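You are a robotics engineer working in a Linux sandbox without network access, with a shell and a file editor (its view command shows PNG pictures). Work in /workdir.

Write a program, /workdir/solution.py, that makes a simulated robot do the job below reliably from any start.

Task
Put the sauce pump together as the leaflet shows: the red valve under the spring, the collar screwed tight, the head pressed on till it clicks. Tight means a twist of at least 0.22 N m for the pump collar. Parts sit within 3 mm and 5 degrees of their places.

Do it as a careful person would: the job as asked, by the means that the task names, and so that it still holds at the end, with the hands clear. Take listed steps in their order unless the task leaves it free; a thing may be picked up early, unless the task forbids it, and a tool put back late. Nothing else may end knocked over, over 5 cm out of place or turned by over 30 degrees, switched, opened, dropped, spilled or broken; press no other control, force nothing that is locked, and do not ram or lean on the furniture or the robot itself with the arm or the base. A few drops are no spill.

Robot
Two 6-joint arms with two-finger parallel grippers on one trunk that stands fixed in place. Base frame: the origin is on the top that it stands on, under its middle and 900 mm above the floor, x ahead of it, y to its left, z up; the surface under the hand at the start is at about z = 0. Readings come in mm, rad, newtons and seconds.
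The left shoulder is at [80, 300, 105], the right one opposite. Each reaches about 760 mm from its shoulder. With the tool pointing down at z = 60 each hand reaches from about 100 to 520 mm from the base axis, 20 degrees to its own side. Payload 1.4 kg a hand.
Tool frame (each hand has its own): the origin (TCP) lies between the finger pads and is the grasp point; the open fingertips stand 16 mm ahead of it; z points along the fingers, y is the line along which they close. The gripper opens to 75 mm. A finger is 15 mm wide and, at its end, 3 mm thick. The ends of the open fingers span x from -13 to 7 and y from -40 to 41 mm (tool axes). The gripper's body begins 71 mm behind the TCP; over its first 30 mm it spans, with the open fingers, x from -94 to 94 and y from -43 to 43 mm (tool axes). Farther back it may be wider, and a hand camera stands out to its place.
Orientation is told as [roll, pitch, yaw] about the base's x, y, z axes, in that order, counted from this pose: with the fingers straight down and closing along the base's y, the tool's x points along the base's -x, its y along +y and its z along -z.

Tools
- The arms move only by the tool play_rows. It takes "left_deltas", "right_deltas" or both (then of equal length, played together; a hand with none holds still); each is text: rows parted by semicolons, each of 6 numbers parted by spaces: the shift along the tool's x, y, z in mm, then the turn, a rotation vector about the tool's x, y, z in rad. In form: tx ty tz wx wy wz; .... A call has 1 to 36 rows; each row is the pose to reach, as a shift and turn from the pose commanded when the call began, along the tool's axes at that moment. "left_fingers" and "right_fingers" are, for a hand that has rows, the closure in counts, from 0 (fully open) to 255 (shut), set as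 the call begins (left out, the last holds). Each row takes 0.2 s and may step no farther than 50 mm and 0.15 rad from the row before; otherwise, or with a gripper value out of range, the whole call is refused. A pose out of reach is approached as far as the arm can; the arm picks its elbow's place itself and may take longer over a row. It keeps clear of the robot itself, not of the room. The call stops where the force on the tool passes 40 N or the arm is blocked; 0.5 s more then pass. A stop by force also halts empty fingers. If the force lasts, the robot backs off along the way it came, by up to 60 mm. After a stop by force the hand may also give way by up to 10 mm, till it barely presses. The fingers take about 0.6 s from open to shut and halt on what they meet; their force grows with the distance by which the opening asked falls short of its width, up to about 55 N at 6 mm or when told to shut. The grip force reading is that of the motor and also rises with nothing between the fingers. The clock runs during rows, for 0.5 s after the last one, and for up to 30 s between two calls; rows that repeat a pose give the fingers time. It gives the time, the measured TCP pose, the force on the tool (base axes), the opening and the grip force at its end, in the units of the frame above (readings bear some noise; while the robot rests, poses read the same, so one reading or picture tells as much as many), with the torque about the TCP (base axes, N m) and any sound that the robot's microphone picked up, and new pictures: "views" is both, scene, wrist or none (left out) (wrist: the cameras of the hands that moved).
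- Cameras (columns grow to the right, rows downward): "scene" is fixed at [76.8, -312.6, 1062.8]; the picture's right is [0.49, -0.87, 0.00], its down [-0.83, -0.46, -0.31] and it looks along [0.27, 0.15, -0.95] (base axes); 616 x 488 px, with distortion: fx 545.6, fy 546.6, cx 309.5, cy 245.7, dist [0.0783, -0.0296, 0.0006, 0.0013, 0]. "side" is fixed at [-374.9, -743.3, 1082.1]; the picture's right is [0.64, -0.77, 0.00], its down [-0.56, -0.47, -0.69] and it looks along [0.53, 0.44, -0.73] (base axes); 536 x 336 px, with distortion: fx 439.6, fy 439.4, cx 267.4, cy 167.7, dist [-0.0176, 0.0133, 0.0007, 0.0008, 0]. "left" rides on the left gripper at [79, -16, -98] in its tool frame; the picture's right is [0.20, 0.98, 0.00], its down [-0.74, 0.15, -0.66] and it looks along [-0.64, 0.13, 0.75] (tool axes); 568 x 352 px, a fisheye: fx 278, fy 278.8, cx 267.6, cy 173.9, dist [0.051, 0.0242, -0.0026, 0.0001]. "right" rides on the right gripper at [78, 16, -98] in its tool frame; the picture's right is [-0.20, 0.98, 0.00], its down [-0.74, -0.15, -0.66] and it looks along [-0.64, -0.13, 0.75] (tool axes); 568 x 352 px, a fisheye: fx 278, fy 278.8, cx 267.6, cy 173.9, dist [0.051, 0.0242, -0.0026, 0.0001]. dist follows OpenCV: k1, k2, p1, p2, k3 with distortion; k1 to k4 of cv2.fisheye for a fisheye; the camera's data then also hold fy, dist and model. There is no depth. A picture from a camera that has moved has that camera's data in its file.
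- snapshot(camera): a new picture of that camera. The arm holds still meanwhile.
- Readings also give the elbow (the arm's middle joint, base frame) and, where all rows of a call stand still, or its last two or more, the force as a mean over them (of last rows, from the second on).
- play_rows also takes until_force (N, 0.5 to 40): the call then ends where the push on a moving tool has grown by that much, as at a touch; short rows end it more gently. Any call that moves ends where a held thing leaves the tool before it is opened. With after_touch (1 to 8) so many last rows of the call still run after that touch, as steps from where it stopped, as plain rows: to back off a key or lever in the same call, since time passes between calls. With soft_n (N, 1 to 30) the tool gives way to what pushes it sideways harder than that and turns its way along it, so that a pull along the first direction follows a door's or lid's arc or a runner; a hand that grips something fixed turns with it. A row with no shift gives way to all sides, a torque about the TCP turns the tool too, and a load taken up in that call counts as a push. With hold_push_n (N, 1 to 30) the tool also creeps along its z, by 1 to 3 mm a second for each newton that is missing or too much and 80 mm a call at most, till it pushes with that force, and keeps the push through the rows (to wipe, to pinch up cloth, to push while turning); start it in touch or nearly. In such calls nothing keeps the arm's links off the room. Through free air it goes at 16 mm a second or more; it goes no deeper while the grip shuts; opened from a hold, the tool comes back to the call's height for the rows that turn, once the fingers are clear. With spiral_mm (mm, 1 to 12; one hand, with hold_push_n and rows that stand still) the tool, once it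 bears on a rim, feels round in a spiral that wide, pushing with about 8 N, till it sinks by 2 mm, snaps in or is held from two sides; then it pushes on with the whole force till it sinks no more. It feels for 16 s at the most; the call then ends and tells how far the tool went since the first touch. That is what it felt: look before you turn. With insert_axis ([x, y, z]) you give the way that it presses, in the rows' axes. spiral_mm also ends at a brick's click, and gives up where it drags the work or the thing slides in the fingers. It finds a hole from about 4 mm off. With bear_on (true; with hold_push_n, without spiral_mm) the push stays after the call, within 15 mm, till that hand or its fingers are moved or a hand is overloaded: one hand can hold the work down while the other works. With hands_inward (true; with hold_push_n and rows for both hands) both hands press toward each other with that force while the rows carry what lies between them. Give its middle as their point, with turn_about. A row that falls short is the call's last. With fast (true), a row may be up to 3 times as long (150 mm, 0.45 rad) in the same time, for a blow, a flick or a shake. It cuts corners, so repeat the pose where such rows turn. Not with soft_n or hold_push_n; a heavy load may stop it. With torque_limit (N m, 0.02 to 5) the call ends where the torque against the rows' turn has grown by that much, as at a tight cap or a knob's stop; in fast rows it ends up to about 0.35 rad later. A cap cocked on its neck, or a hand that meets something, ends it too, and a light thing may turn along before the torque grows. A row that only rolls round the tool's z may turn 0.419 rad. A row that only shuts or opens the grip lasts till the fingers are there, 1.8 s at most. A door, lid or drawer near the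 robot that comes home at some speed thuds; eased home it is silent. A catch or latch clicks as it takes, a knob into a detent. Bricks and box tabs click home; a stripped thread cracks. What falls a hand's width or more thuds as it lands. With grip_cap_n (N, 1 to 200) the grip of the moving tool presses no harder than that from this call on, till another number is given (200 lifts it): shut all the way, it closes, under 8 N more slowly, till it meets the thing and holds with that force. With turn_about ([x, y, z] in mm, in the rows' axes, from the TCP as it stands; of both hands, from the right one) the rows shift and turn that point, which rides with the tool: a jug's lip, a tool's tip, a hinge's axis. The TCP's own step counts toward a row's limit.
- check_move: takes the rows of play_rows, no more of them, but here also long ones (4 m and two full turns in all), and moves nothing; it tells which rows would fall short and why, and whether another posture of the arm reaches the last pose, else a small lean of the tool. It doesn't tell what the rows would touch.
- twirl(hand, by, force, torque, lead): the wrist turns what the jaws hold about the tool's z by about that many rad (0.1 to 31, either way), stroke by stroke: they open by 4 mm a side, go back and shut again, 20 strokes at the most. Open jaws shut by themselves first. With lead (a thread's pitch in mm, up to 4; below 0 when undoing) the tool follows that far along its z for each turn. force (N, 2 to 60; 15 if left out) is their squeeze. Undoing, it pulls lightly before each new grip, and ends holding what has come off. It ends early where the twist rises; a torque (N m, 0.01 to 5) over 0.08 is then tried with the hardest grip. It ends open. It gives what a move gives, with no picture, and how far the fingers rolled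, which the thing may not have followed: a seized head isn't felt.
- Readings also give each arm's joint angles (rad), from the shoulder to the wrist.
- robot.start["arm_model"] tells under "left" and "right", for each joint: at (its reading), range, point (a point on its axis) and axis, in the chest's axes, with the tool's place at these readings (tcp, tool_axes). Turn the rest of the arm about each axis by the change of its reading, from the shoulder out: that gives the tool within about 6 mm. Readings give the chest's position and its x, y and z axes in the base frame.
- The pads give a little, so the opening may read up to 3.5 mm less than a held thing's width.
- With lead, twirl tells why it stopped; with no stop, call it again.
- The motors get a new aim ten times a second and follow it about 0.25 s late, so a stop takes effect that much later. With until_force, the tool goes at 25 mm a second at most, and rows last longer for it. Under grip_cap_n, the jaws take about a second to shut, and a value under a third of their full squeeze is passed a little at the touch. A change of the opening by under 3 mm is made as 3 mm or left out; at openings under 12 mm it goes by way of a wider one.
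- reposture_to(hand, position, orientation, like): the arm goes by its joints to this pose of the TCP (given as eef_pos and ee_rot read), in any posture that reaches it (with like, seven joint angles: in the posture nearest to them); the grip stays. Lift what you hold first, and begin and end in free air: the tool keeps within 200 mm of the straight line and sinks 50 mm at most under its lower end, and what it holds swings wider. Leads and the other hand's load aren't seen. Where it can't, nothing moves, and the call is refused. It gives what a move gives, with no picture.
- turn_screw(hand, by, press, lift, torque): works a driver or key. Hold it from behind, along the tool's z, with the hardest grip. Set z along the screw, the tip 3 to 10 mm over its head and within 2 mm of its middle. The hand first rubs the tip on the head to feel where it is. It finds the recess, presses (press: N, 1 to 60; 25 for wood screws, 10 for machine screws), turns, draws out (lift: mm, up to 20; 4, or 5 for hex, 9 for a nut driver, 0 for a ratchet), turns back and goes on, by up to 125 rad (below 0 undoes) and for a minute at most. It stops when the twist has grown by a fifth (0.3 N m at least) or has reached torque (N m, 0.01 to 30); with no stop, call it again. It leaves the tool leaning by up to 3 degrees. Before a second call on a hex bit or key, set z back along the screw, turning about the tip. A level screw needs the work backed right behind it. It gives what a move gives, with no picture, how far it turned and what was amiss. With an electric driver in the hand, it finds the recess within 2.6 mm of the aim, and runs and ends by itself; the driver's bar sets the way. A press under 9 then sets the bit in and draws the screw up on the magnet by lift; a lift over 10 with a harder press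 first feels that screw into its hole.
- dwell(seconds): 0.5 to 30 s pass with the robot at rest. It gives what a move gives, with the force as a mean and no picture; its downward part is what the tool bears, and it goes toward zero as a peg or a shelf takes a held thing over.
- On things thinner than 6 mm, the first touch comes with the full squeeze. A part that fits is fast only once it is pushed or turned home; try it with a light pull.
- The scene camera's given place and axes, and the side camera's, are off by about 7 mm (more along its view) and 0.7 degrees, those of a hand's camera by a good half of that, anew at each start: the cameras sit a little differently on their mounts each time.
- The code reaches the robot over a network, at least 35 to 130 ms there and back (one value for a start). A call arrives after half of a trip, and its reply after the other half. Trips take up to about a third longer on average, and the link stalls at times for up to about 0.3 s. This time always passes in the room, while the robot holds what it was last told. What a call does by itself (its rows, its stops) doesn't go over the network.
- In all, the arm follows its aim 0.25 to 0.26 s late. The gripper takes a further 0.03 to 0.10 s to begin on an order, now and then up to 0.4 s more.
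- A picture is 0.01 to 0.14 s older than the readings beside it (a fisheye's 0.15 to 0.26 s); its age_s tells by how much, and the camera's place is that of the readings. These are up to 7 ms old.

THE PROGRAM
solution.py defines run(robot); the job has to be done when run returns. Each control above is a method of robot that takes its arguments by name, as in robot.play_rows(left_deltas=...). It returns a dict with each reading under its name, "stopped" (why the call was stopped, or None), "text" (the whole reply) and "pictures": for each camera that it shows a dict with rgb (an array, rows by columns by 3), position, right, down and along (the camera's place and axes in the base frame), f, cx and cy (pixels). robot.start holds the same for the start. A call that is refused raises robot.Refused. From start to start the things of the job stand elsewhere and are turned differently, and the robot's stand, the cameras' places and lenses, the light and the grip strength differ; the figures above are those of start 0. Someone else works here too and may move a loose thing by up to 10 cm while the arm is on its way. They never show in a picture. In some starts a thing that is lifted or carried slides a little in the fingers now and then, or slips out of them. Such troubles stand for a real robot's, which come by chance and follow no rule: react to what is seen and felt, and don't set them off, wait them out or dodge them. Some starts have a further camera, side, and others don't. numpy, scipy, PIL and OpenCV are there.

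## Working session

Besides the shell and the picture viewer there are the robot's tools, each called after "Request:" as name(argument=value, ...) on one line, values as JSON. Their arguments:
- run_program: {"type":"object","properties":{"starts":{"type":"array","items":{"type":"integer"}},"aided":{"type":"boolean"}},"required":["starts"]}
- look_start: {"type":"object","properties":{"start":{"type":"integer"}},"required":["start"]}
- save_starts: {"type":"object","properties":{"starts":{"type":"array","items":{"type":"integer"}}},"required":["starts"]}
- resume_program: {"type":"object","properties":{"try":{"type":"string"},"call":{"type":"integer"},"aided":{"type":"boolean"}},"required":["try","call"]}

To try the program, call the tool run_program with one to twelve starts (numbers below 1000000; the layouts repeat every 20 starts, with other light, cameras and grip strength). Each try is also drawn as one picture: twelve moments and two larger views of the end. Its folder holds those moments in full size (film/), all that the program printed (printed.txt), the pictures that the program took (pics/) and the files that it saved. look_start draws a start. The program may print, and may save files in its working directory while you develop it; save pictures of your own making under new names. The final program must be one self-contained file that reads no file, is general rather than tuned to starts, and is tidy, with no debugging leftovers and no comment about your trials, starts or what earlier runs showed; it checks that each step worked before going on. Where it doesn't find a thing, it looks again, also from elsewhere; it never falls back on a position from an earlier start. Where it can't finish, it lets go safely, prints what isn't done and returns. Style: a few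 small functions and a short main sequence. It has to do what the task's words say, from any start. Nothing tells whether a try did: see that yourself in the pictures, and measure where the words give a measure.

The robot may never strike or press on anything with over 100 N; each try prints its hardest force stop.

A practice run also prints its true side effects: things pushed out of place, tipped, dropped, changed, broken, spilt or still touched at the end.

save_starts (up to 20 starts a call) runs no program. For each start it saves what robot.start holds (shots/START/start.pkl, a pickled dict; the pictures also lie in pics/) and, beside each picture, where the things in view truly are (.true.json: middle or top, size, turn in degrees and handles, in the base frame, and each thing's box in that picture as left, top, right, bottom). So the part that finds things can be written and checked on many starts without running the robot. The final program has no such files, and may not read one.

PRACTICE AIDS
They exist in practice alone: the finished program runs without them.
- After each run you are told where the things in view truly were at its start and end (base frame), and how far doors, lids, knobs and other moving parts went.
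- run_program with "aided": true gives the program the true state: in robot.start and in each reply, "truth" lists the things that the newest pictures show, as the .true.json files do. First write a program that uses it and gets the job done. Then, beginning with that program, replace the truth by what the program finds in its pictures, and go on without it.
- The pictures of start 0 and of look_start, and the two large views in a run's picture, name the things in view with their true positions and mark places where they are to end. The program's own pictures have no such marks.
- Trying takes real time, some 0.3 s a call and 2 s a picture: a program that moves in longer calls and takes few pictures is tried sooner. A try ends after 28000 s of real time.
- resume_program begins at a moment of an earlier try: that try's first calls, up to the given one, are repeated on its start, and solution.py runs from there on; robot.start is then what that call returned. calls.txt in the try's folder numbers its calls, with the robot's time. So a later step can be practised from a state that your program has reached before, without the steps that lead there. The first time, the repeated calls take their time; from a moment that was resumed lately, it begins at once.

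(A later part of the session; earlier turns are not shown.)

```bash
cd /workdir; cat src/a_core.py
```

```text
"""Puts the sauce pump together: lid, barrel, valve, spring, plunger, collar, two rings and the head.

Lengths are in mm and angles in rad. A pose is a 4x4 matrix in the base frame; most helpers also take stacks of them.
"""
import itertools
from contextlib import suppress
from dataclasses import dataclass, replace
from functools import cache, cached_property, lru_cache

import cv2
import numpy as np
from numpy.linalg import inv, norm
from scipy.spatial import ConvexHull
from scipy.spatial.transform import Rotation

X, Y, Z = np.eye(3)
DEG = np.pi / 180


class Trouble(Exception):
    """A step did not work out."""


class NoWay(Trouble):
    """There is no free way to a place."""


# ---------------------------------------------------------------- geometry

def shift(vector):
    vector = np.asarray(vector, float)
    pose = np.tile(np.eye(4), vector.shape[:-1] + (1, 1))
    pose[..., :3, 3] = vector
    return pose


def turn(axis, angle):
    vector = np.asarray(angle, float)[..., None] * axis
    pose = shift(0 * vector)
    pose[..., :3, :3] = Rotation.from_rotvec(vector.reshape(-1, 3)).as_matrix().reshape(vector.shape + (3,))
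    return pose


def from_row(row):
    """The pose for a shift and a rotation vector."""
    return shift(row[..., :3]) @ turn(row[..., 3:], 1.0)


def to_row(pose):
    return np.concatenate([pose[..., :3, 3], Rotation.from_matrix(pose[..., :3, :3]).as_rotvec()], -1)


def place(pose):
    return pose[..., :3, 3]


def yaw(pose):
    return np.arctan2(pose[..., 1, 0], pose[..., 0, 0])


def tilt(pose):
    return np.arccos(np.clip(pose[..., 2, 2], -1, 1))


def apply(pose, points):
    return points @ np.swapaxes(pose[..., :3, :3], -1, -2) + pose[..., None, :3, 3]


def unit(vector):
    return vector / np.maximum(norm(vector, axis=-1, keepdims=True), 1e-9)


def wrap(angle, period=2 * np.pi):
    return (angle + period / 2) % period - period / 2


def grid(*values):
    return [mesh.ravel() for mesh in np.meshgrid(*values, indexing="ij")]


def robust_step(residuals, x, rounds=8):
    """Improves x, whose prior is the unit normal, by one linearisation; residuals well over 0.5 count as outliers."""
    here = residuals(x)
    slopes = np.transpose([(residuals(x + 1e-3 * axis) - here) / 1e-3 for axis in np.eye(len(x))])
    step = 0 * x
    for _ in range(rounds):
        weighted = slopes.T * (1 / (1 + ((here + slopes @ step) / 0.5) ** 2))
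        step = -np.linalg.solve(weighted @ slopes + np.eye(len(x)), weighted @ here + x)
    return x + step


def tool_pose(position, heading, lean, roll=0.0):
    """The fingers point down, swung by lean towards the compass direction heading."""
    return shift(position) @ turn(Z, heading) @ turn(Y, np.pi - lean) @ turn(Z, roll)


# ---------------------------------------------------------------- kinematics

SIDES = {"left": 1, "right": -1}
LOWEST = np.array([-2.58, -1.535, 0.035, -1.535, 0.035, -2.059])
HIGHEST = np.array([2.58, 2.059, 3.054, 1.535, 3.106, 2.059])
BACKLASH = np.array([0.04, 0.03, 0, 0.1, 0.18, 0.18]) * DEG  # how far a joint trails its reading
STICTION = np.array([0.08, 0.2, 0.12, 0.56, 0.53, 0.55]) * DEG  # how far the reading trails the command
COMPLIANCE = np.array([0.2, 0.18, 0.14, 2.1, 2.1, 2.1]) * DEG / 1000  # how far a joint yields to each N mm
RUN_UP = np.array([0.35, 0.5, 0.7, 0, 0, 0]) * DEG  # a swing that gets the big joints sliding
UPPER_ARM, FOREARM, WRIST, HAND = np.array([[0, 0, 264], [-60, 0, 245], [0, 0, 73.7], [44, 0, 166.5]])
PINCH = np.array([-1.0, 0, 8])  # the point of the pads that is laid on a part's axis
FINGERTIP = np.array([0, 0, 14.5])


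def links(side, joints):
    """Frames of shoulder, elbow, forearm's end, wrist and tool; side is 1 for the left arm and -1 for the right."""
    q = np.moveaxis(joints, -1, 0)
    shoulder = shift([60, 300 * side, 105]) @ turn(Z, -side * q[0]) @ shift(20 * X) @ turn(Y, q[1])
    elbow = shoulder @ shift(UPPER_ARM) @ turn(Y, q[2])
    forearm = elbow @ shift(FOREARM) @ turn(Y, q[3])
    wrist = forearm @ shift(WRIST) @ turn(X, side * (np.pi / 2 - q[4]))
    return shoulder, elbow, forearm, wrist, wrist @ turn(Z, -side * q[5]) @ shift(HAND)


def solve_joints(side, tool):
    """Inverse kinematics; NaN where the arm is too short."""
    wrist = place(tool @ shift(-HAND)) - [60, 300 * side, 105]
    heading = np.arctan2(wrist[..., 1], wrist[..., 0])
    axes = turn(Z, -heading) @ tool
    pitch = np.arctan2(axes[..., 0, 2], axes[..., 2, 2]) % (2 * np.pi)
    out = norm(wrist[..., :2], axis=-1) - 20 - WRIST[2] * np.sin(pitch)
    up = wrist[..., 2] - WRIST[2] * np.cos(pitch)
    a, b, crank = norm(UPPER_ARM), norm(FOREARM), np.arctan2(FOREARM[0], FOREARM[2])
    cosine = (out ** 2 + up ** 2 - a * a - b * b) / (2 * a * b)
    bend = np.arccos(np.where(abs(cosine) <= 1, cosine, np.nan))
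    shoulder = np.arctan2(out, up) - np.arctan2(b * np.sin(bend), a + b * cosine)
    return np.stack([-side * heading, shoulder, bend - crank, pitch - shoulder - bend + crank,
                     np.pi / 2 + side * np.arcsin(np.clip(axes[..., 1, 2], -1, 1)),
                     -side * np.arctan2(axes[..., 1, 0], axes[..., 1, 1])], -1)


# ---------------------------------------------------------------- cameras

def camera_pose(picture):
    pose = shift(picture["position"])
    pose[:3, :3] = Rotation.from_matrix(np.transpose([picture[key] for key in ("right", "down", "along")])).as_matrix()
    return pose


@dataclass(eq=False)
class View:
    """A picture with its camera's pose and with the joints, tool poses and openings of both arms at that moment."""
    camera: str
    picture: dict
    pose: np.ndarray
    joints: dict
    hands: dict
    balance: np.ndarray  # the gains that take the camera's colour cast away

    def project(self, points, pose=None):
        pose = self.pose if pose is None else pose
        x, y, z = np.moveaxis((points - place(pose)) @ pose[:3, :3], -1, 0)
        lens = self.picture
        if lens["model"] == "fisheye":
            radius = np.hypot(x, y) + 1e-9
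            angle = np.minimum(np.arctan2(radius, z), 1.6)
            scale = angle * np.polyval([*lens["dist"][3::-1], 1], angle ** 2) / radius
            u, v = x * scale, y * scale
        else:
            k1, k2, p1, p2, k3 = lens["dist"]
            x, y = x / np.maximum(z, 1), y / np.maximum(z, 1)
            square = np.minimum(x * x + y * y, 1.5)
            scale = np.polyval([k3, k2, k1, 1], square)
            u = x * scale + 2 * p1 * x * y + p2 * (square + 2 * x * x)
            v = y * scale + 2 * p2 * x * y + p1 * (square + 2 * y * y)
        return np.stack([lens["f"] * u + lens["cx"], lens["fy"] * v + lens["cy"]], -1)

    def move_to(self, pose):
        """Takes the hand's camera, and that hand with it, to lie elsewhere."""
        tool, opening = self.hands[self.camera]
        self.pose, self.hands[self.camera] = pose, (pose @ inv(self.pose) @ tool, opening)

    def rays(self, pixels):
        """Unit directions in the camera's frame."""
        lens = self.picture
        matrix = np.array([[lens["f"], 0, lens["cx"]], [0, lens["fy"], lens["cy"]], [0, 0, 1]])
        undistort = cv2.fisheye.undistortPoints if lens["model"] == "fisheye" else cv2.undistortPoints
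        flat = undistort(np.array(pixels, float).reshape(-1, 1, 2), matrix, np.array(lens["dist"], float))[:, 0]
        return unit(np.c_[flat, np.ones(len(flat))])


def sample(image, pixels):
    """Interpolated values; NaN outside the picture."""
    flat = np.ascontiguousarray(pixels, np.float32).reshape(-1, 2)
    rows = np.resize(flat, (len(flat) // 512 + 1, 512, 2))
    values = cv2.remap(image, rows, None, cv2.INTER_LINEAR, borderValue=[np.nan] * 4)
    return values.reshape(-1, *image.shape[2:])[:len(flat)].reshape(pixels.shape[:-1] + image.shape[2:])


def pixels_across(view, points, outwards, along, pose=None):
    """Pixels of edge points, and the edge's unit normals in the picture on the side that outwards points to."""
    pixels, out, ahead = (view.project(points + 0.2 * step, pose) for step in (0, outwards, along))
    normals = unit(ahead - pixels)[..., ::-1] * [1, -1]
    return pixels, normals * np.where(((out - pixels) * normals).sum(-1, keepdims=True) < 0, -1, 1)


def strongest_step(strength, offsets, spread):
    """For each row of edge strengths: the offset of the best peak near zero, and that peak's height."""
    strength = np.nan_to_num(strength)
    before, here, after = strength[:, :-2], strength[:, 1:-1], strength[:, 2:]
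    peaks = np.where((here >= before) & (here > after) & (before != 0) & (after != 0), np.maximum(here, 0), 0)
    best = np.arange(len(peaks)), (np.sqrt(peaks) * np.exp(-0.5 * (offsets[1:-1] / spread) ** 2)).argmax(1)
    bulge = np.minimum(before[best] - 2 * here[best] + after[best], -1e-9)
    fraction = np.clip(0.5 * (before[best] - after[best]) / bulge, -0.5, 0.5)
    return offsets[1:-1][best[1]] + fraction * (offsets[1] - offsets[0]), peaks[best]


# ---------------------------------------------------------------- arms

class ArmModel:
    """How an arm and its camera truly lie at given readings.

    The error holds 6 joint offsets, 6 numbers for the camera's mount, the shoulder's sag and a shift of the base."""

    def __init__(self, side, mount, error):
        self.side, self.mount, self.error = side, mount @ from_row(error[6:12]), error
        home = solve_joints(side, tool_pose([400, 297 * side, 130], 0, 0))
        wrong, right = place(links(side, np.array([home + self.offsets(home), home]))[-1])
        self.base = shift(error[13:] + right - wrong)

    def offsets(self, joints):
        return self.error[:6] + (self.error[12] + 0.002) * (np.sin(joints[..., 1:2]) - 0.3) * np.eye(6)[1]

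    def links(self, joints):
        return [self.base @ link for link in links(self.side, joints + self.offsets(joints))]

    def tool(self, joints):
        return self.links(joints)[-1]

    def solve(self, tool):
        joints = solve_joints(self.side, inv(self.base) @ tool)
        return joints - self.offsets(joints - self.error[:6])


def room(joints):
    """How far these joints are from the nearest limit."""
    return np.nan_to_num(np.minimum(joints - LOWEST, HIGHEST - joints).min(-1), nan=-9)


class Arm:
    """One arm: its readings, and moves to true poses."""

    def __init__(self, rig, name, side):
        self.rig, self.name, self.side = rig, name, side
        self.read_joints = solve_joints(side, self.read_pose())
        self.slack, self.extra = np.zeros((2, 6))  # the backlash taken up, and what commands have on top to beat friction
        self.aim = self.joints()  # where the present command takes the joints if nothing is in the way
        self.drawn_mount = inv(self.read_pose()) @ camera_pose(rig.robot.start["pictures"][name])
        self.model = ArmModel(side, self.drawn_mount, np.zeros(16))
        self.load = self.hold = self.source = None  # the part in the fingers, its pose in the tool's frame, where it was

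    def reading(self, key):
        return np.array(self.rig.reply[f"{self.name}_{key}"])

    def read_pose(self):
        roll, pitch, heading = self.reading("ee_rot")
        return shift(self.reading("eef_pos")) @ turn(Z, heading) @ turn(Y, pitch) @ turn(X, roll) @ turn(Y, np.pi)

    def update(self):
        moved = solve_joints(self.side, self.read_pose()) - self.read_joints
        self.slack, self.read_joints = np.clip(self.slack + moved, -BACKLASH, BACKLASH), self.read_joints + moved
        if self.load:
            self.load.pose = self.pose() @ self.hold

    def joints(self):
        return self.read_joints - self.slack

    def pose(self):
        return self.model.tool(self.joints())

    def opening(self):
        return float(self.reading("opening"))

    def rows(self, commands):
        """As text: the rows that lead from the first of these joints through the others."""
        tools = links(self.side, np.array(commands))[-1]
        return ";".join(" ".join(f"{value:.4f}" for value in row) for row in to_row(inv(tools[0]) @ tools[1:]))

    def play(self, path, opening=None, gain=6, trust=1.0, **options):
        """One call through these joints, allowing for backlash and stiction.

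        Trust is how far the readings after it tell where the command lies; in touch they do not."""
        most, commands = BACKLASH + STICTION, [self.aim + self.extra]
        for before, joints in itertools.pairwise([self.aim, *self.between(self.aim, path[0], 42), *path[1:]]):
            self.extra = np.clip(self.extra + gain * (joints - before), -most, most)
            commands.append(joints + self.extra)
        if opening is not None:
            options[self.name + "_fingers"] = int(round(255 * (1 - opening / 75)))
        reply = self.rig.call("play_rows", **{self.name + "_deltas": self.rows(commands)}, **options)
        if reply["stopped"]:
            self.extra, trust = self.slack, 1.0
        self.aim = path[-1] + trust * (self.joints() - path[-1])
        if self.load and self.opening() < 4:
            lost, self.load = self.load, None
            raise Trouble(f"the {lost.name} slipped out of the fingers")
        return reply

    def between(self, start, end, step=35.0):
        """Evenly spaced joints after start, up to end, close enough to be rows."""
        tools = links(self.side, np.linspace(start, end, 9))[-1]
        moves = to_row(inv(tools[:-1]) @ tools[1:])
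        count = 8 * max(norm(moves[:, :3], axis=1).max() / step, norm(moves[:, 3:], axis=1).max() / 0.1)
        return np.linspace(start, end, int(count) + 2)[1:]

    def through(self, waypoints):
        """Joints that lead through the waypoints and wait at each, as the arm would else cut the corner."""
        return np.vstack([[*self.between(a, b), b, b] for a, b in itertools.pairwise([self.joints(), *waypoints])])

    def swing(self, *waypoints, **options):
        path = self.through(waypoints)
        for rows in np.array_split(path, len(path) // 33 + 1):
            stopped = self.play(rows, **options)["stopped"]
            if stopped or norm(self.at(PINCH) - self.at(PINCH, rows[-1])) > 30:
                raise Trouble(f"the {self.name} arm was stopped on its way")

    def line(self, goal, step=15.0):
        """Joints along the straight way to a tool pose."""
        start = self.pose()
        move = to_row(inv(start) @ goal)
        count = min(26, int(max(norm(move[:3]) / step, norm(move[3:]) / 0.08)) + 1)
        path = self.model.solve(start @ from_row(np.linspace(0, 1, count + 1)[1:, None] * move))
        if np.isnan(path).any():
            raise Trouble(f"a place is out of the {self.name} arm's reach")
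        return path

    def slide(self, goal, step=15.0, **options):
        path = self.line(goal, step)
        return self.play([*path, path[-1], path[-1]], **options)

    def at(self, point, joints=None):
        """Where a point of the tool's frame is, or would be at these joints."""
        return place(self.model.tool(self.joints() if joints is None else joints) @ shift(point))

    def slopes(self, point):
        """How it moves with each joint."""
        return (self.at(point, self.joints() + 1e-4 * np.eye(6)) - self.at(point)) / 1e-4

    def reach(self, point, targets):
        """Joints that take it to these near places by shoulder and elbow alone; the wrist would stick."""
        joints, steps = np.tile(self.aim, (len(targets), 1)), inv(self.slopes(point)[:3])
        for _ in range(3):
            joints[:, :3] += (targets - self.at(point, joints)) @ steps
        return joints

    def settle(self, goal, point, step=15.0):
        """Goes straight to a tool pose, and corrects until this point of the tool's frame is in its place."""
        target = place(goal @ shift(point))
        self.slide(goal, step)
        for within in (1.0, 1.2, 1.5):
            if norm((target - self.at(point)) * [1, 1, 0.6]) > within:
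                self.play(self.reach(point, [target] * 2), gain=2, soft_n=30)

    def arrive(self, point, target, onward=0.0):
        """Brings the point down to a place, and that much onward. The joints always come from the same side, so that
        their friction always leaves them equally far behind."""
        above, *path = self.reach(point, target - np.outer([-6, *np.arange(0, onward, 2), onward], self.rig.up))
        run_up = np.copysign(np.maximum(abs(path[0] - above), RUN_UP), path[0] - above + 1e-4)
        self.play([*(path[0] - np.outer([1, 0.65, 0.35, 0.12], run_up)), *path, path[-1]], trust=0.7 * (not onward), soft_n=30)
        self.slack[:3] = np.copysign(BACKLASH, run_up)[:3]

    def wiggle(self, point, radius):
        """Feels about for an opening in a widening spiral, bearing down a little more as it goes, and comes back to its middle."""
        share = np.linspace(0, 1, 35)[1:]
        radii, angles = radius * np.minimum(0.3 + 0.9 * share, 5 - 5 * share), 11 * np.pi * share
        across = np.cross(self.rig.up, np.c_[radii * np.cos(angles), radii * np.sin(angles), 0 * share])
        self.play(self.reach(point, self.at(point) + across - np.outer(2.5 * share - 1, self.rig.up)), trust=0, soft_n=30)

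    def push(self):
        return self.reading("ft_force") @ self.rig.up

    def lower(self, goal, point, force):
        """Goes straight down to a tool pose or a snap, pushing with about that force at the most, and then eases off.

        The soft joints are wound up just as an upright force bends them. Returns how far the point stays above its goal."""
        def height(joints=None):
            return (self.at(point, joints) - place(goal @ shift(point))) @ up

        def line(level):
            return self.model.solve(shift(level * up) @ goal)

        up, options = self.rig.up, {"soft_n": 30} if force <= 15 else {}
        top, now = height(self.aim), height()
        astray, lag, sliding, snaps = self.aim - line(top), now - top, False, self.rig.snaps
        for call in range(60):
            rises = self.slopes(point) @ up
            bend, give, spare = -COMPLIANCE * rises, COMPLIANCE @ rises ** 2, force - self.push()
            load = min(max(self.push() - 3, 0), max(lag - 1.5, 0) / give * 2)
            if now + 0.3 * load < 0.5 or lag > 2.5 and (spare < 0 or lag > 3 + 1.3 * force * give) or self.rig.snaps > snaps:
                break
            if sliding or lag < 2.5:
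                stride, wind = np.clip(min(now / 2 - 4, spare / 2.5 + 3), 2, 6), 0
            else:
                stride, wind = 0, np.clip(0.6 * give * (spare + 2), 1.5, 6)
            level, wound = now - np.clip(lag, 0, 2) - stride, max(lag - 2, 0) + wind
            aim = line(level) + astray * np.clip(1 - (top - level) / 15, 0, 1) + wound * bend / give
            self.play([aim] * 2, gain=0 if call else 6, trust=0, **options)
            sliding, now = now - height() > 0.65 * (stride + wind), height()
            lag = now - level + wound
        if lag > 2.5:
            self.ease_off()
        return height()

    def ease_off(self):
        """Takes the push off what the tool bears on; the readings rise as the arm's links straighten."""
        before, wound = self.at(PINCH), (self.at(PINCH) - self.at(PINCH, self.aim)) @ self.rig.up
        self.play([self.joints()] * 2, gain=0, trust=0)
        for _ in range(2):
            risen, before = (self.at(PINCH) - before) @ self.rig.up, self.at(PINCH)
            if 1.5 < risen < 0.75 * wound:
                self.play([self.joints()] * 2, gain=0, trust=0)
            wound = risen
        if wound > 5:
            self.aim = self.joints()

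    def grip(self, opening, **options):
        return self.play([self.aim] * 4, opening, **options)


class Rig:
    """The robot with its newest readings."""

    def __init__(self, robot):
        self.robot, self.reply, self.snaps = robot, robot.start, 0
        self.up = Z  # the direction against which parts are pushed in
        self.arms = {name: Arm(self, name, side) for name, side in SIDES.items()}
        self.scene_error, self.balance = np.zeros(6), {camera: np.ones(3) for camera in ("scene", *SIDES)}

    def call(self, control, **options):
        try:
            self.reply = getattr(self.robot, control)(**options)
        except self.robot.Refused as refusal:
            raise Trouble(f"{control} was refused: {refusal}") from refusal
        self.snaps += "snap" in str(self.reply.get("heard"))
        for arm in self.arms.values():
            arm.update()
        return self.reply

    def allows(self, arm, waypoints, then=()):
        """Whether the robot, which keeps its arms well apart, would take one along a way and then the other through some joints."""
        other, path = self.other(arm), arm.through(waypoints)
        path = path[::-len(path) // 28][::-1]
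        moves = {arm: [*path] + [path[-1]] * len(then), other: [other.aim] * len(path) + [*then]}
        try:
            reply = self.robot.check_move(**{each.name + "_deltas": each.rows([each.aim, *rows]) for each, rows in moves.items()})
        except self.robot.Refused:
            return False
        return "every row is in reach" in reply["text"]

    def look(self, camera):
        picture = self.robot.snapshot(camera=camera)["pictures"][camera]
        if camera in self.arms:
            pose = self.arms[camera].pose() @ self.arms[camera].model.mount
        else:
            pose = camera_pose(picture) @ from_row(self.scene_error)
        return View(camera, picture, pose, {name: arm.joints() for name, arm in self.arms.items()},
                    {name: (arm.pose(), arm.opening()) for name, arm in self.arms.items()}, self.balance[camera])

    def other(self, arm):
        return self.arms["right" if arm.name == "left" else "left"]
```

```bash
cd /workdir; cat src/g_work.py src/h_main.py
```

```text
# ---------------------------------------------------------------- handling parts

def plan_carry(bench, part):
    """The first carry of the best way to the pump, and whether it ends there or at a stop on the board."""
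    @cache
    def stops():
        spots = free_spots(part, bench.board, things)
        return [np.concatenate(column) for column in
                zip(*(stop for spot in spots for stop in stops_at(spot, arms, part, bench.board, grasps, things)))]

    arms, grasps, things, starts = bench.arms, grasps_of(part), bench.things(part), same_poses(part, part.pose)
    taking, step = [ease_at_rest(arms, start, grasps, things) for start in starts], len(SPINS) // part.turns
    at_pump = ease_at_pump(arms, part, bench.crock.pose, grasps, things)
    plain = (tilt(grasps.tools) > 120 * DEG) & ((part.name == "barrel") | ~steep(arms[0], grasps))
    for anyhow, count in ((False, 0), (False, 1), (True, 0), (False, 2), (True, 1), (True, 2)):
        ends = bench.crock.pose @ SPINS[::step]
        putting = spun(np.where(plain | anyhow, at_pump, -np.inf))[::step]
        for _ in range(count):
            ends, leaving, retaking = stops()
            putting = leaving + (retaking + putting.max(0) + grasps.merits).max((1, 2, 3), keepdims=True)
        carry = best_carry(arms, grasps, starts, taking, ends, putting)
        if carry.score > GRAZING / 2 + min(0, np.max(taking + grasps.merits)):
            break
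    if not np.isfinite(carry.score):
        raise Trouble(f"the {part.name} lies where no hand can take it")
    return carry, count == 0


def approach(bench, arm, tool, thing, covers, point):
    """Brings the open hand near a tool pose; returns the move by which its own camera corrects a point of a thing."""
    bench.park(bench.rig.other(arm))
    bench.travel(arm, arm.model.solve(tool @ shift(-BACK_OFF * Z)))
    pose, score = glimpse(bench.look(arm.name), thing, point, covers + [bench.board])
    move = place(pose @ shift(point)) - place(thing.pose @ shift(point))
    if score < 0.18 or norm(move) > 9:
        raise Trouble(f"the {thing.name} is not where it was")
    return shift(move)


def close_on(arm, tool, width):
    arm.slide(tool @ shift(-14 * Z), opening=min(75, width + SPARE))
    arm.settle(tool, PINCH, 6)
    arm.grip(0)
    if not -5 < arm.opening() - width < 3:
        raise Trouble("the fingers did not close on the part as they should")


def take(bench, part, carry):
    arm = carry.arm
    start = approach(bench, arm, carry.start @ carry.tool, part.at(carry.start), bench.covers(part),
                     place(carry.tool @ shift(PINCH))) @ carry.start
    close_on(arm, start @ carry.tool, carry.width)
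    hold = inv(arm.pose()) @ start
    arm.load, arm.source, arm.hold = part, start, shift(-Y * place(hold @ carry.tool @ shift(PINCH))[1]) @ hold


def let_go(arm):
    arm.load = None
    arm.grip(min(75, arm.opening() + SPARE))
    arm.slide(arm.pose() @ shift(-BACK_OFF * Z))


def set_down(bench, arm, pose):
    tool = pose @ inv(arm.hold)
    bench.travel(arm, arm.model.solve(shift(LIFT * Z) @ tool))
    arm.settle(shift(12 * Z) @ tool, PINCH)
    arm.lower(shift(-6 * Z) @ tool, PINCH, 5)
    let_go(arm)


def watch(bench, arm, height, tools=()):
    """Sets the other arm's camera on the pump, along the line on which this arm's fingers close; it leaves room for these tool poses."""
    target, other, side = place(bench.crock.pose @ shift(height * Z)), bench.rig.other(arm), arm.pose()[:3, 1]
    side = side * np.sign(side @ (place(other.model.links(other.joints())[0]) - target))
    then = [joints for joints in map(arm.model.solve, tools) if room(joints) > 0]
    if not bench.take_post(other, target, 22 if height > 150 else 30, 190, side, then):
        raise Trouble("the other hand cannot watch the pump")


def both_views(bench, arm):
    return [bench.look(arm.name), bench.look(bench.rig.other(arm).name)]


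def landmark(bench, target):
    """A part of the pump together with the fitted ones that show where it is; with its freedoms and the other things."""
    names = {"barrel": ["lid"], "plunger": ["collar", "first ring", "second ring"]}.get(target.name, [])
    others = [bench.parts[name] for name in names if bench.parts[name] in bench.fitted]
    sway, spin = ((0.8 if others else 2.5), 0) if target.name == "plunger" else (0.4, 1.5)
    loose = freedoms((2.5, 2.5, 1.5), (sway, sway, spin), (NECK_TOP - target.seat) * Z)
    return Thing(target.name, joined(target, *others), target.pose), loose, bench.covers(target, *others)


def sight_on_pump(bench, arm, part, loose, pivot, target, height):
    """With both hands' cameras: how a part lies at the pump and how well that fits. The pump's pose is brought up to
    date by the target, as this arm has it."""
    marks, marks_loose, covers = landmark(bench, target)
    views, held, tries = both_views(bench, arm), part is arm.load, []
    for wide in (1, 3):
        tries.append(fit_pair(views, [part, marks], [wide * loose, marks_loose], [pivot, height * Z],
                              [cover for cover in covers if cover is not part], wide, riding=not held))
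        if min(score for _, score in tries[0]) > 0.3:
            break
    (pose, score), (seen, sure) = max(tries, key=lambda fits: fits[0][1] * fits[1][1] * (1.25 if fits is tries[0] else 1))
    if sure < 0.08 or target is bench.crock and norm(place(seen - target.pose)) > 9:
        raise Trouble(f"the {target.name} is not where it was")
    if target is bench.crock:  # its glaze mirrors the board, so it shows less exactly from here than from above
        return pose, score
    neck, spin = shift((NECK_TOP - target.seat) * Z), turn(Z, yaw(inv(target.pose) @ seen))
    bench.move_pump(shift(place((seen - target.pose) @ neck)) @ target.pose @ spin @ inv(target.pose))
    target.pose = seen if target.name == "plunger" else target.pose
    return pose if held else target.pose @ inv(seen) @ pose, score


def sight(bench, arm, gate, entered=False):
    """Brings the poses of the held part and of the pump up to date."""
    part, pivot = arm.load, place(inv(arm.hold) @ shift(PINCH))[2] * Z
    loose = np.vstack([freedoms((1.5, 0.4, 1.5), (0.8, 2, 0.8), pivot, arm.hold[:3, :3]), freedoms(0 * Z, 2 * (part.turns < 24) * Z)])
    pose, score = sight_on_pump(bench, arm, part, loose, pivot, bench.parts[gate.target], gate.other)
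    if score > 0.2:
        part.pose, arm.hold = pose, inv(arm.pose()) @ pose
    elif not entered:
        raise Trouble(f"the {part.name} is not in the fingers as it should be")


def offset(bench, part, gate):
    """Where the part's rim is, seen from the rim that it has to pass, in the crock's axes."""
    return place(part.pose @ shift(gate.own * Z) - bench.parts[gate.target].pose @ shift(gate.other * Z)) @ bench.crock.pose[:3, :3]


def tool_at(bench, arm, gate, spin, away):
    """The tool's pose that holds the part upright, with its rim this far from the gate's."""
    at_gate = shift(place(bench.parts[gate.target].pose @ shift(gate.other * Z) - bench.crock.pose)) @ bench.crock.pose
    return at_gate @ shift(away - gate.own * Z) @ spin @ inv(arm.hold)


def line_up(bench, arm, gate, spin, away):
    """Brings the held part just over a gate."""
    for within in (0.9, 1.2, 1.5, 1.5):
        goal, point = tool_at(bench, arm, gate, spin, away), place(arm.hold @ shift(gate.own * Z))
        if norm(to_row(inv(arm.pose()) @ goal) / [8, 8, 8, 0.025, 0.025, 0.025]) > 1:
            arm.slide(goal)
        arm.arrive(point, place(goal @ shift(point)))
        sight(bench, arm, gate)
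        if norm((offset(bench, arm.load, gate) - away) * [1, 1, 0.25]) < within and tilt(inv(bench.crock.pose) @ arm.load.pose) < 2.5 * DEG:
            break


def enter(bench, arm, gate, spin, away, force):
    """Lowers the held part through a gate, feeling about if it meets the rim; tells whether it is through."""
    def lower(push):
        return arm.lower(tool_at(bench, arm, gate, spin, offset(bench, part, gate) * [1, 1, 0] - gate.depth * Z), point, push)

    part, point = arm.load, place(arm.hold @ shift(gate.own * Z))
    arm.arrive(point, place(tool_at(bench, arm, gate, spin, away) @ shift(point)), HOVER + gate.narrows + 2)
    left, enough = lower(force), gate.depth - 3 if part.peg else min(gate.depth / 2, 5)
    for radius in gate.feel:
        if left > 0.8 * enough:
            arm.wiggle(point, radius)
            left = lower(force)
    sight(bench, arm, gate, entered=True)
    if part.peg and left > enough and norm(offset(bench, part, gate)[:2]) < 1.3:
        left = lower(part.force)
        sight(bench, arm, gate, entered=True)
    return max(left, offset(bench, part, gate)[2] + gate.depth) < enough


def insert(bench, arm, spin):
    """Leads the held part through its gates, lifting it and looking again whenever it stays on a rim."""
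    part = arm.load
    high, low = (bench.crock.pose @ spin @ shift(height * Z) @ inv(arm.hold)
                 for height in (arrival(part), lowest_hold(part, inv(arm.hold))))
    bench.travel(arm, arm.model.solve(high))
    watch(bench, arm, part.mouth, [shift(-20 * Z) @ low, low @ shift(-BACK_OFF * Z)])
    sight(bench, arm, part.gates[0])
    for gate in part.gates:
        for attempt in range(8):
            away = np.sqrt(max(attempt - 1, 0)) * turn(Z, 2.4 * attempt)[:3, 0] / 2 + (HOVER + gate.blocked * (attempt == 0)) * Z
            turned = spin @ turn(Z, DEG * np.sign(attempt) * (-1) ** attempt * (part.name == "lid"))
            line_up(bench, arm, gate, turned, away)
            if enter(bench, arm, gate, turned, away, gate.force + min(attempt, 3) * 2 * part.peg):
                break
            arm.slide(shift((HOVER + 6 - offset(bench, part, gate)[2]) * bench.rig.up) @ arm.pose())
        else:
            raise Trouble(f"the {part.name} does not go in")


def straighten(bench, arm, spin):
    """Sets the held head square on the stem, which leaves it some play."""
    part, gate = arm.load, arm.load.gates[0]
    for _ in range(4):
        sight(bench, arm, gate, entered=True)
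        if norm(to_row(inv(bench.crock.pose @ spin) @ part.pose)[3:]) < 1.5 * DEG:
            break
        arm.settle(tool_at(bench, arm, gate, spin, offset(bench, part, gate) * Z), place(arm.hold))


def push_down(bench, arm, spin):
    """Takes the held part down the pump as far as the fingers can, leaves it there and looks how it sits."""
    part, low = arm.load, lowest_hold(arm.load, inv(arm.hold))
    goal = place(inv(bench.crock.pose) @ part.pose) * [1, 1, 0] + (low - (12 if low == part.seat else 4)) * Z
    force = 7 if part.name == "head" and bench.rig.snaps else part.force
    arm.lower(bench.crock.pose @ shift(goal) @ spin @ inv(arm.hold), place(arm.hold), force)
    if part.name == "head":
        watch(bench, arm, part.mouth, [arm.pose() @ shift(-BACK_OFF * Z)])
        straighten(bench, arm, spin)
    let_go(arm)
    if part.name not in SUNK:
        inspect(bench, arm, part)


def inspect(bench, arm, part):
    """Finds how a part sits on the pump."""
    target = bench.parts[part.gates[-1].target]
    watch(bench, arm, (part.seat + part.grips[0][0] + min(part.mouth, BARREL_TOP)) / 2)
    height = max(bench.height(part), part.seat)
    part.pose = bench.crock.pose @ turn(Z, yaw(inv(bench.crock.pose) @ part.pose)) @ shift(height * Z)
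    pivot = np.clip(part.mouth - height, 0, part.length) * Z
    loose = freedoms((0.7, 0.7, 4), (part.lean / 2, part.lean / 2, 3 * (part.turns < 24)), pivot)
    part.pose, score = sight_on_pump(bench, arm, part, loose, pivot, target, part.gates[-1].other)
    if score < 0.15:
        raise Trouble(f"the {part.name} is not to be seen on the pump")


def bring(bench, part):
    """Puts a loose part on the pump, or else lays it where that can be done from."""
    carry, to_pump = plan_carry(bench, part)
    take(bench, part, carry)
    carry.arm.slide(shift(LIFT * Z) @ carry.arm.pose(), 8)
    if to_pump:
        spin = inv(bench.crock.pose) @ carry.end
        insert(bench, carry.arm, spin)
        push_down(bench, carry.arm, spin)
    else:
        set_down(bench, carry.arm, carry.end)
        bench.find_again(part)


def push_again(bench, part):
    """Takes a new hold of a part that is on the pump but not home."""
    grasps, things, crock = grasps_of(part), bench.things(part), bench.crock.pose
    start = part.pose if part.turns < 24 else crock @ shift(bench.height(part) * Z)
    end = crock @ turn(Z, yaw(inv(crock) @ start) - wrap(yaw(inv(crock) @ start), 2 * np.pi / part.turns))
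    carry = best_carry(bench.arms, grasps, [start], [ease_at_rest(bench.arms, start, grasps, things)],
                       [end], ease_at_pump(bench.arms, part, end, grasps, things)[None])
    if not np.isfinite(carry.score):
        raise Trouble(f"no hand can push the {part.name} home")
    take(bench, part, carry)
    push_down(bench, carry.arm, inv(crock) @ end)


def press(bench, barrel):
    """Presses the barrel home, with the fingertips on its rim."""
    lid, clear, low = bench.parts["lid"], bench.height(barrel) + barrel.length + 20, BARREL_TOP - 6
    options = axis_grasps(bench.arms, bench.crock.pose, (clear + 6, low + 12), 30, bench.things(barrel))
    arm, tools, scores = max(options, key=lambda option: option[2].max())
    if not np.isfinite(scores.max()):
        raise Trouble("no hand can press on the barrel")
    tool, up = tools[scores.argmax()], bench.rig.up
    bench.move_pump(approach(bench, arm, tool, lid, bench.covers(lid), 20 * Z))
    aim = shift(place(bench.crock.pose - tool @ shift(FINGERTIP))) @ tool
    arm.slide(shift(clear * up) @ aim, opening=24)
    arm.settle(shift((clear - 8) * up) @ aim, FINGERTIP)
    left = arm.lower(shift(low * up) @ aim, FINGERTIP, barrel.force)
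    barrel.pose = bench.crock.pose @ shift((low + left - 2 - barrel.length) * Z)
    arm.slide(shift(15 * Z) @ arm.pose())
    arm.slide(arm.pose() @ shift(-35 * Z), opening=75)
    inspect(bench, arm, barrel)


def turn_stroke(arm, path):
    """Turns what the fingers hold along these joints, at last in small steps; tells whether it took a firm twist."""
    path = path + arm.aim - path[0]
    stopped = arm.play([*path[1:], path[-1]], torque_limit=0.3)["stopped"]
    for _ in range(10 if stopped else 0):
        at = norm(path - arm.aim, axis=1).argmin()
        if arm.reading("torque") @ arm.rig.up > TIGHT or at == len(path) - 1:
            break
        arm.play([arm.aim + (path[at + 1] - path[at]) / 2] * 2, trust=0)
    tight = arm.reading("torque") @ arm.rig.up > TIGHT
    arm.play([arm.joints()] * 2)
    return tight


def screw_tight(bench, collar):
    """Turns the collar stroke by stroke, with the hand leaning past the stem, until it takes a firm twist."""
    def sweep(option):
        runs = np.tile(option[2], 2) > GRAZING / 2
        lengths = [np.argmin(np.append(runs[start:start + 25], False)) for start in range(72)]
        start = max(range(72), key=lambda start: (lengths[start], np.tile(option[2], 2)[start:start + lengths[start]].sum()))
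        return option[0], option[1][np.arange(start, start + lengths[start])[::-1] % 72]

    options = axis_grasps(bench.arms, bench.crock.pose, [127], 58, bench.things(collar))
    arm, tools = max(map(sweep, options), key=lambda option: len(option[1]))
    if len(tools) < 6:
        raise Trouble("no hand has room to turn the collar")
    tools = approach(bench, arm, tools[len(tools) // 2], collar, bench.covers(collar), collar.middle) @ tools
    path = arm.model.solve(tools)
    arm.slide(tools[len(tools) // 2], opening=58)
    for _ in range(int(1700 / (5 * len(tools) - 5))):
        arm.play(path[norm(path - arm.joints(), axis=1).argmin()::-1])
        arm.settle(tools[0], PINCH)
        arm.grip(0)
        arm.slide(shift(-1.5 * bench.rig.up) @ arm.pose(), trust=0)
        tight = turn_stroke(arm, path)
        arm.grip(58)
        if tight:
            arm.slide(arm.pose() @ shift(-BACK_OFF * Z), opening=75)
            collar.pose = bench.crock.pose @ shift((collar.seat + 1) * Z)
            return arm
    raise Trouble("the collar does not come tight")


def is_home(bench, part):
    local = inv(bench.crock.pose) @ part.pose
    level = abs(local[2, 2]) > np.cos(part.lean * DEG)
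    return bench.height(part) < part.seat + part.spare and level and (part.name != "head" or bench.rig.snaps and abs(yaw(local)) < 3 * DEG)


def free_hands(bench):
    """Leaves what a hand holds on the pump if it is there, or else where it came from."""
    for arm in bench.arms:
        arm.ease_off()
        if arm.load and not bench.on_pump(arm.load):
            arm.slide(shift(np.clip(arrival(arm.load) - bench.height(arm.load), 0, LIFT) * Z) @ arm.pose())
            set_down(bench, arm, arm.source)
        elif arm.load or arm.opening() < 70:
            let_go(arm)


def mount(bench, part):
    """Gets a part into its place, and looks afresh whenever something goes wrong on the way."""
    troubled = False
    for _ in range(10):
        try:
            if troubled:
                free_hands(bench)
                bench.survey_again(part)
            troubled, tight = False, part.name != "collar"
            if not bench.on_pump(part):
                bring(bench, part)
            elif part.name == "barrel":
                press(bench, part)
            elif part.name == "collar" and bench.height(part) < part.free:
                inspect(bench, screw_tight(bench, part), part)
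                tight = True
            elif not is_home(bench, part):
                push_again(bench, part)
            if bench.on_pump(part) and is_home(bench, part) and tight:
                bench.fitted.append(part)
                for done in bench.fitted[:-1] if part.name in SUNK else bench.fitted:
                    done.pose = bench.crock.pose @ shift(done.seat * Z)
                return
        except Trouble as trouble:
            print(f"Looking again, as {trouble}.")
            troubled = True
    raise Trouble(f"the {part.name} would not go into its place")
# ---------------------------------------------------------------- the job

def stand_clear(bench):
    """Lets go of whatever is held and takes the hands away, as far as that can be done."""
    for step in (lambda: free_hands(bench), *(lambda arm=arm: bench.park(arm) for arm in bench.arms)):
        try:
            step()
        except Trouble as trouble:
            print(f"The hands may not be clear, as {trouble}.")


def run(robot):
    bench = Bench(robot)
    steps = list(bench.parts.values())[1:]
    try:
        bench.survey()
        for part in steps:
            mount(bench, part)
        print("The pump is together.")
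    except Trouble as trouble:
        print(f"Stopping, as {trouble}. Not done: {', '.join(part.name for part in steps if part not in bench.fitted)}.")
    stand_clear(bench)
```

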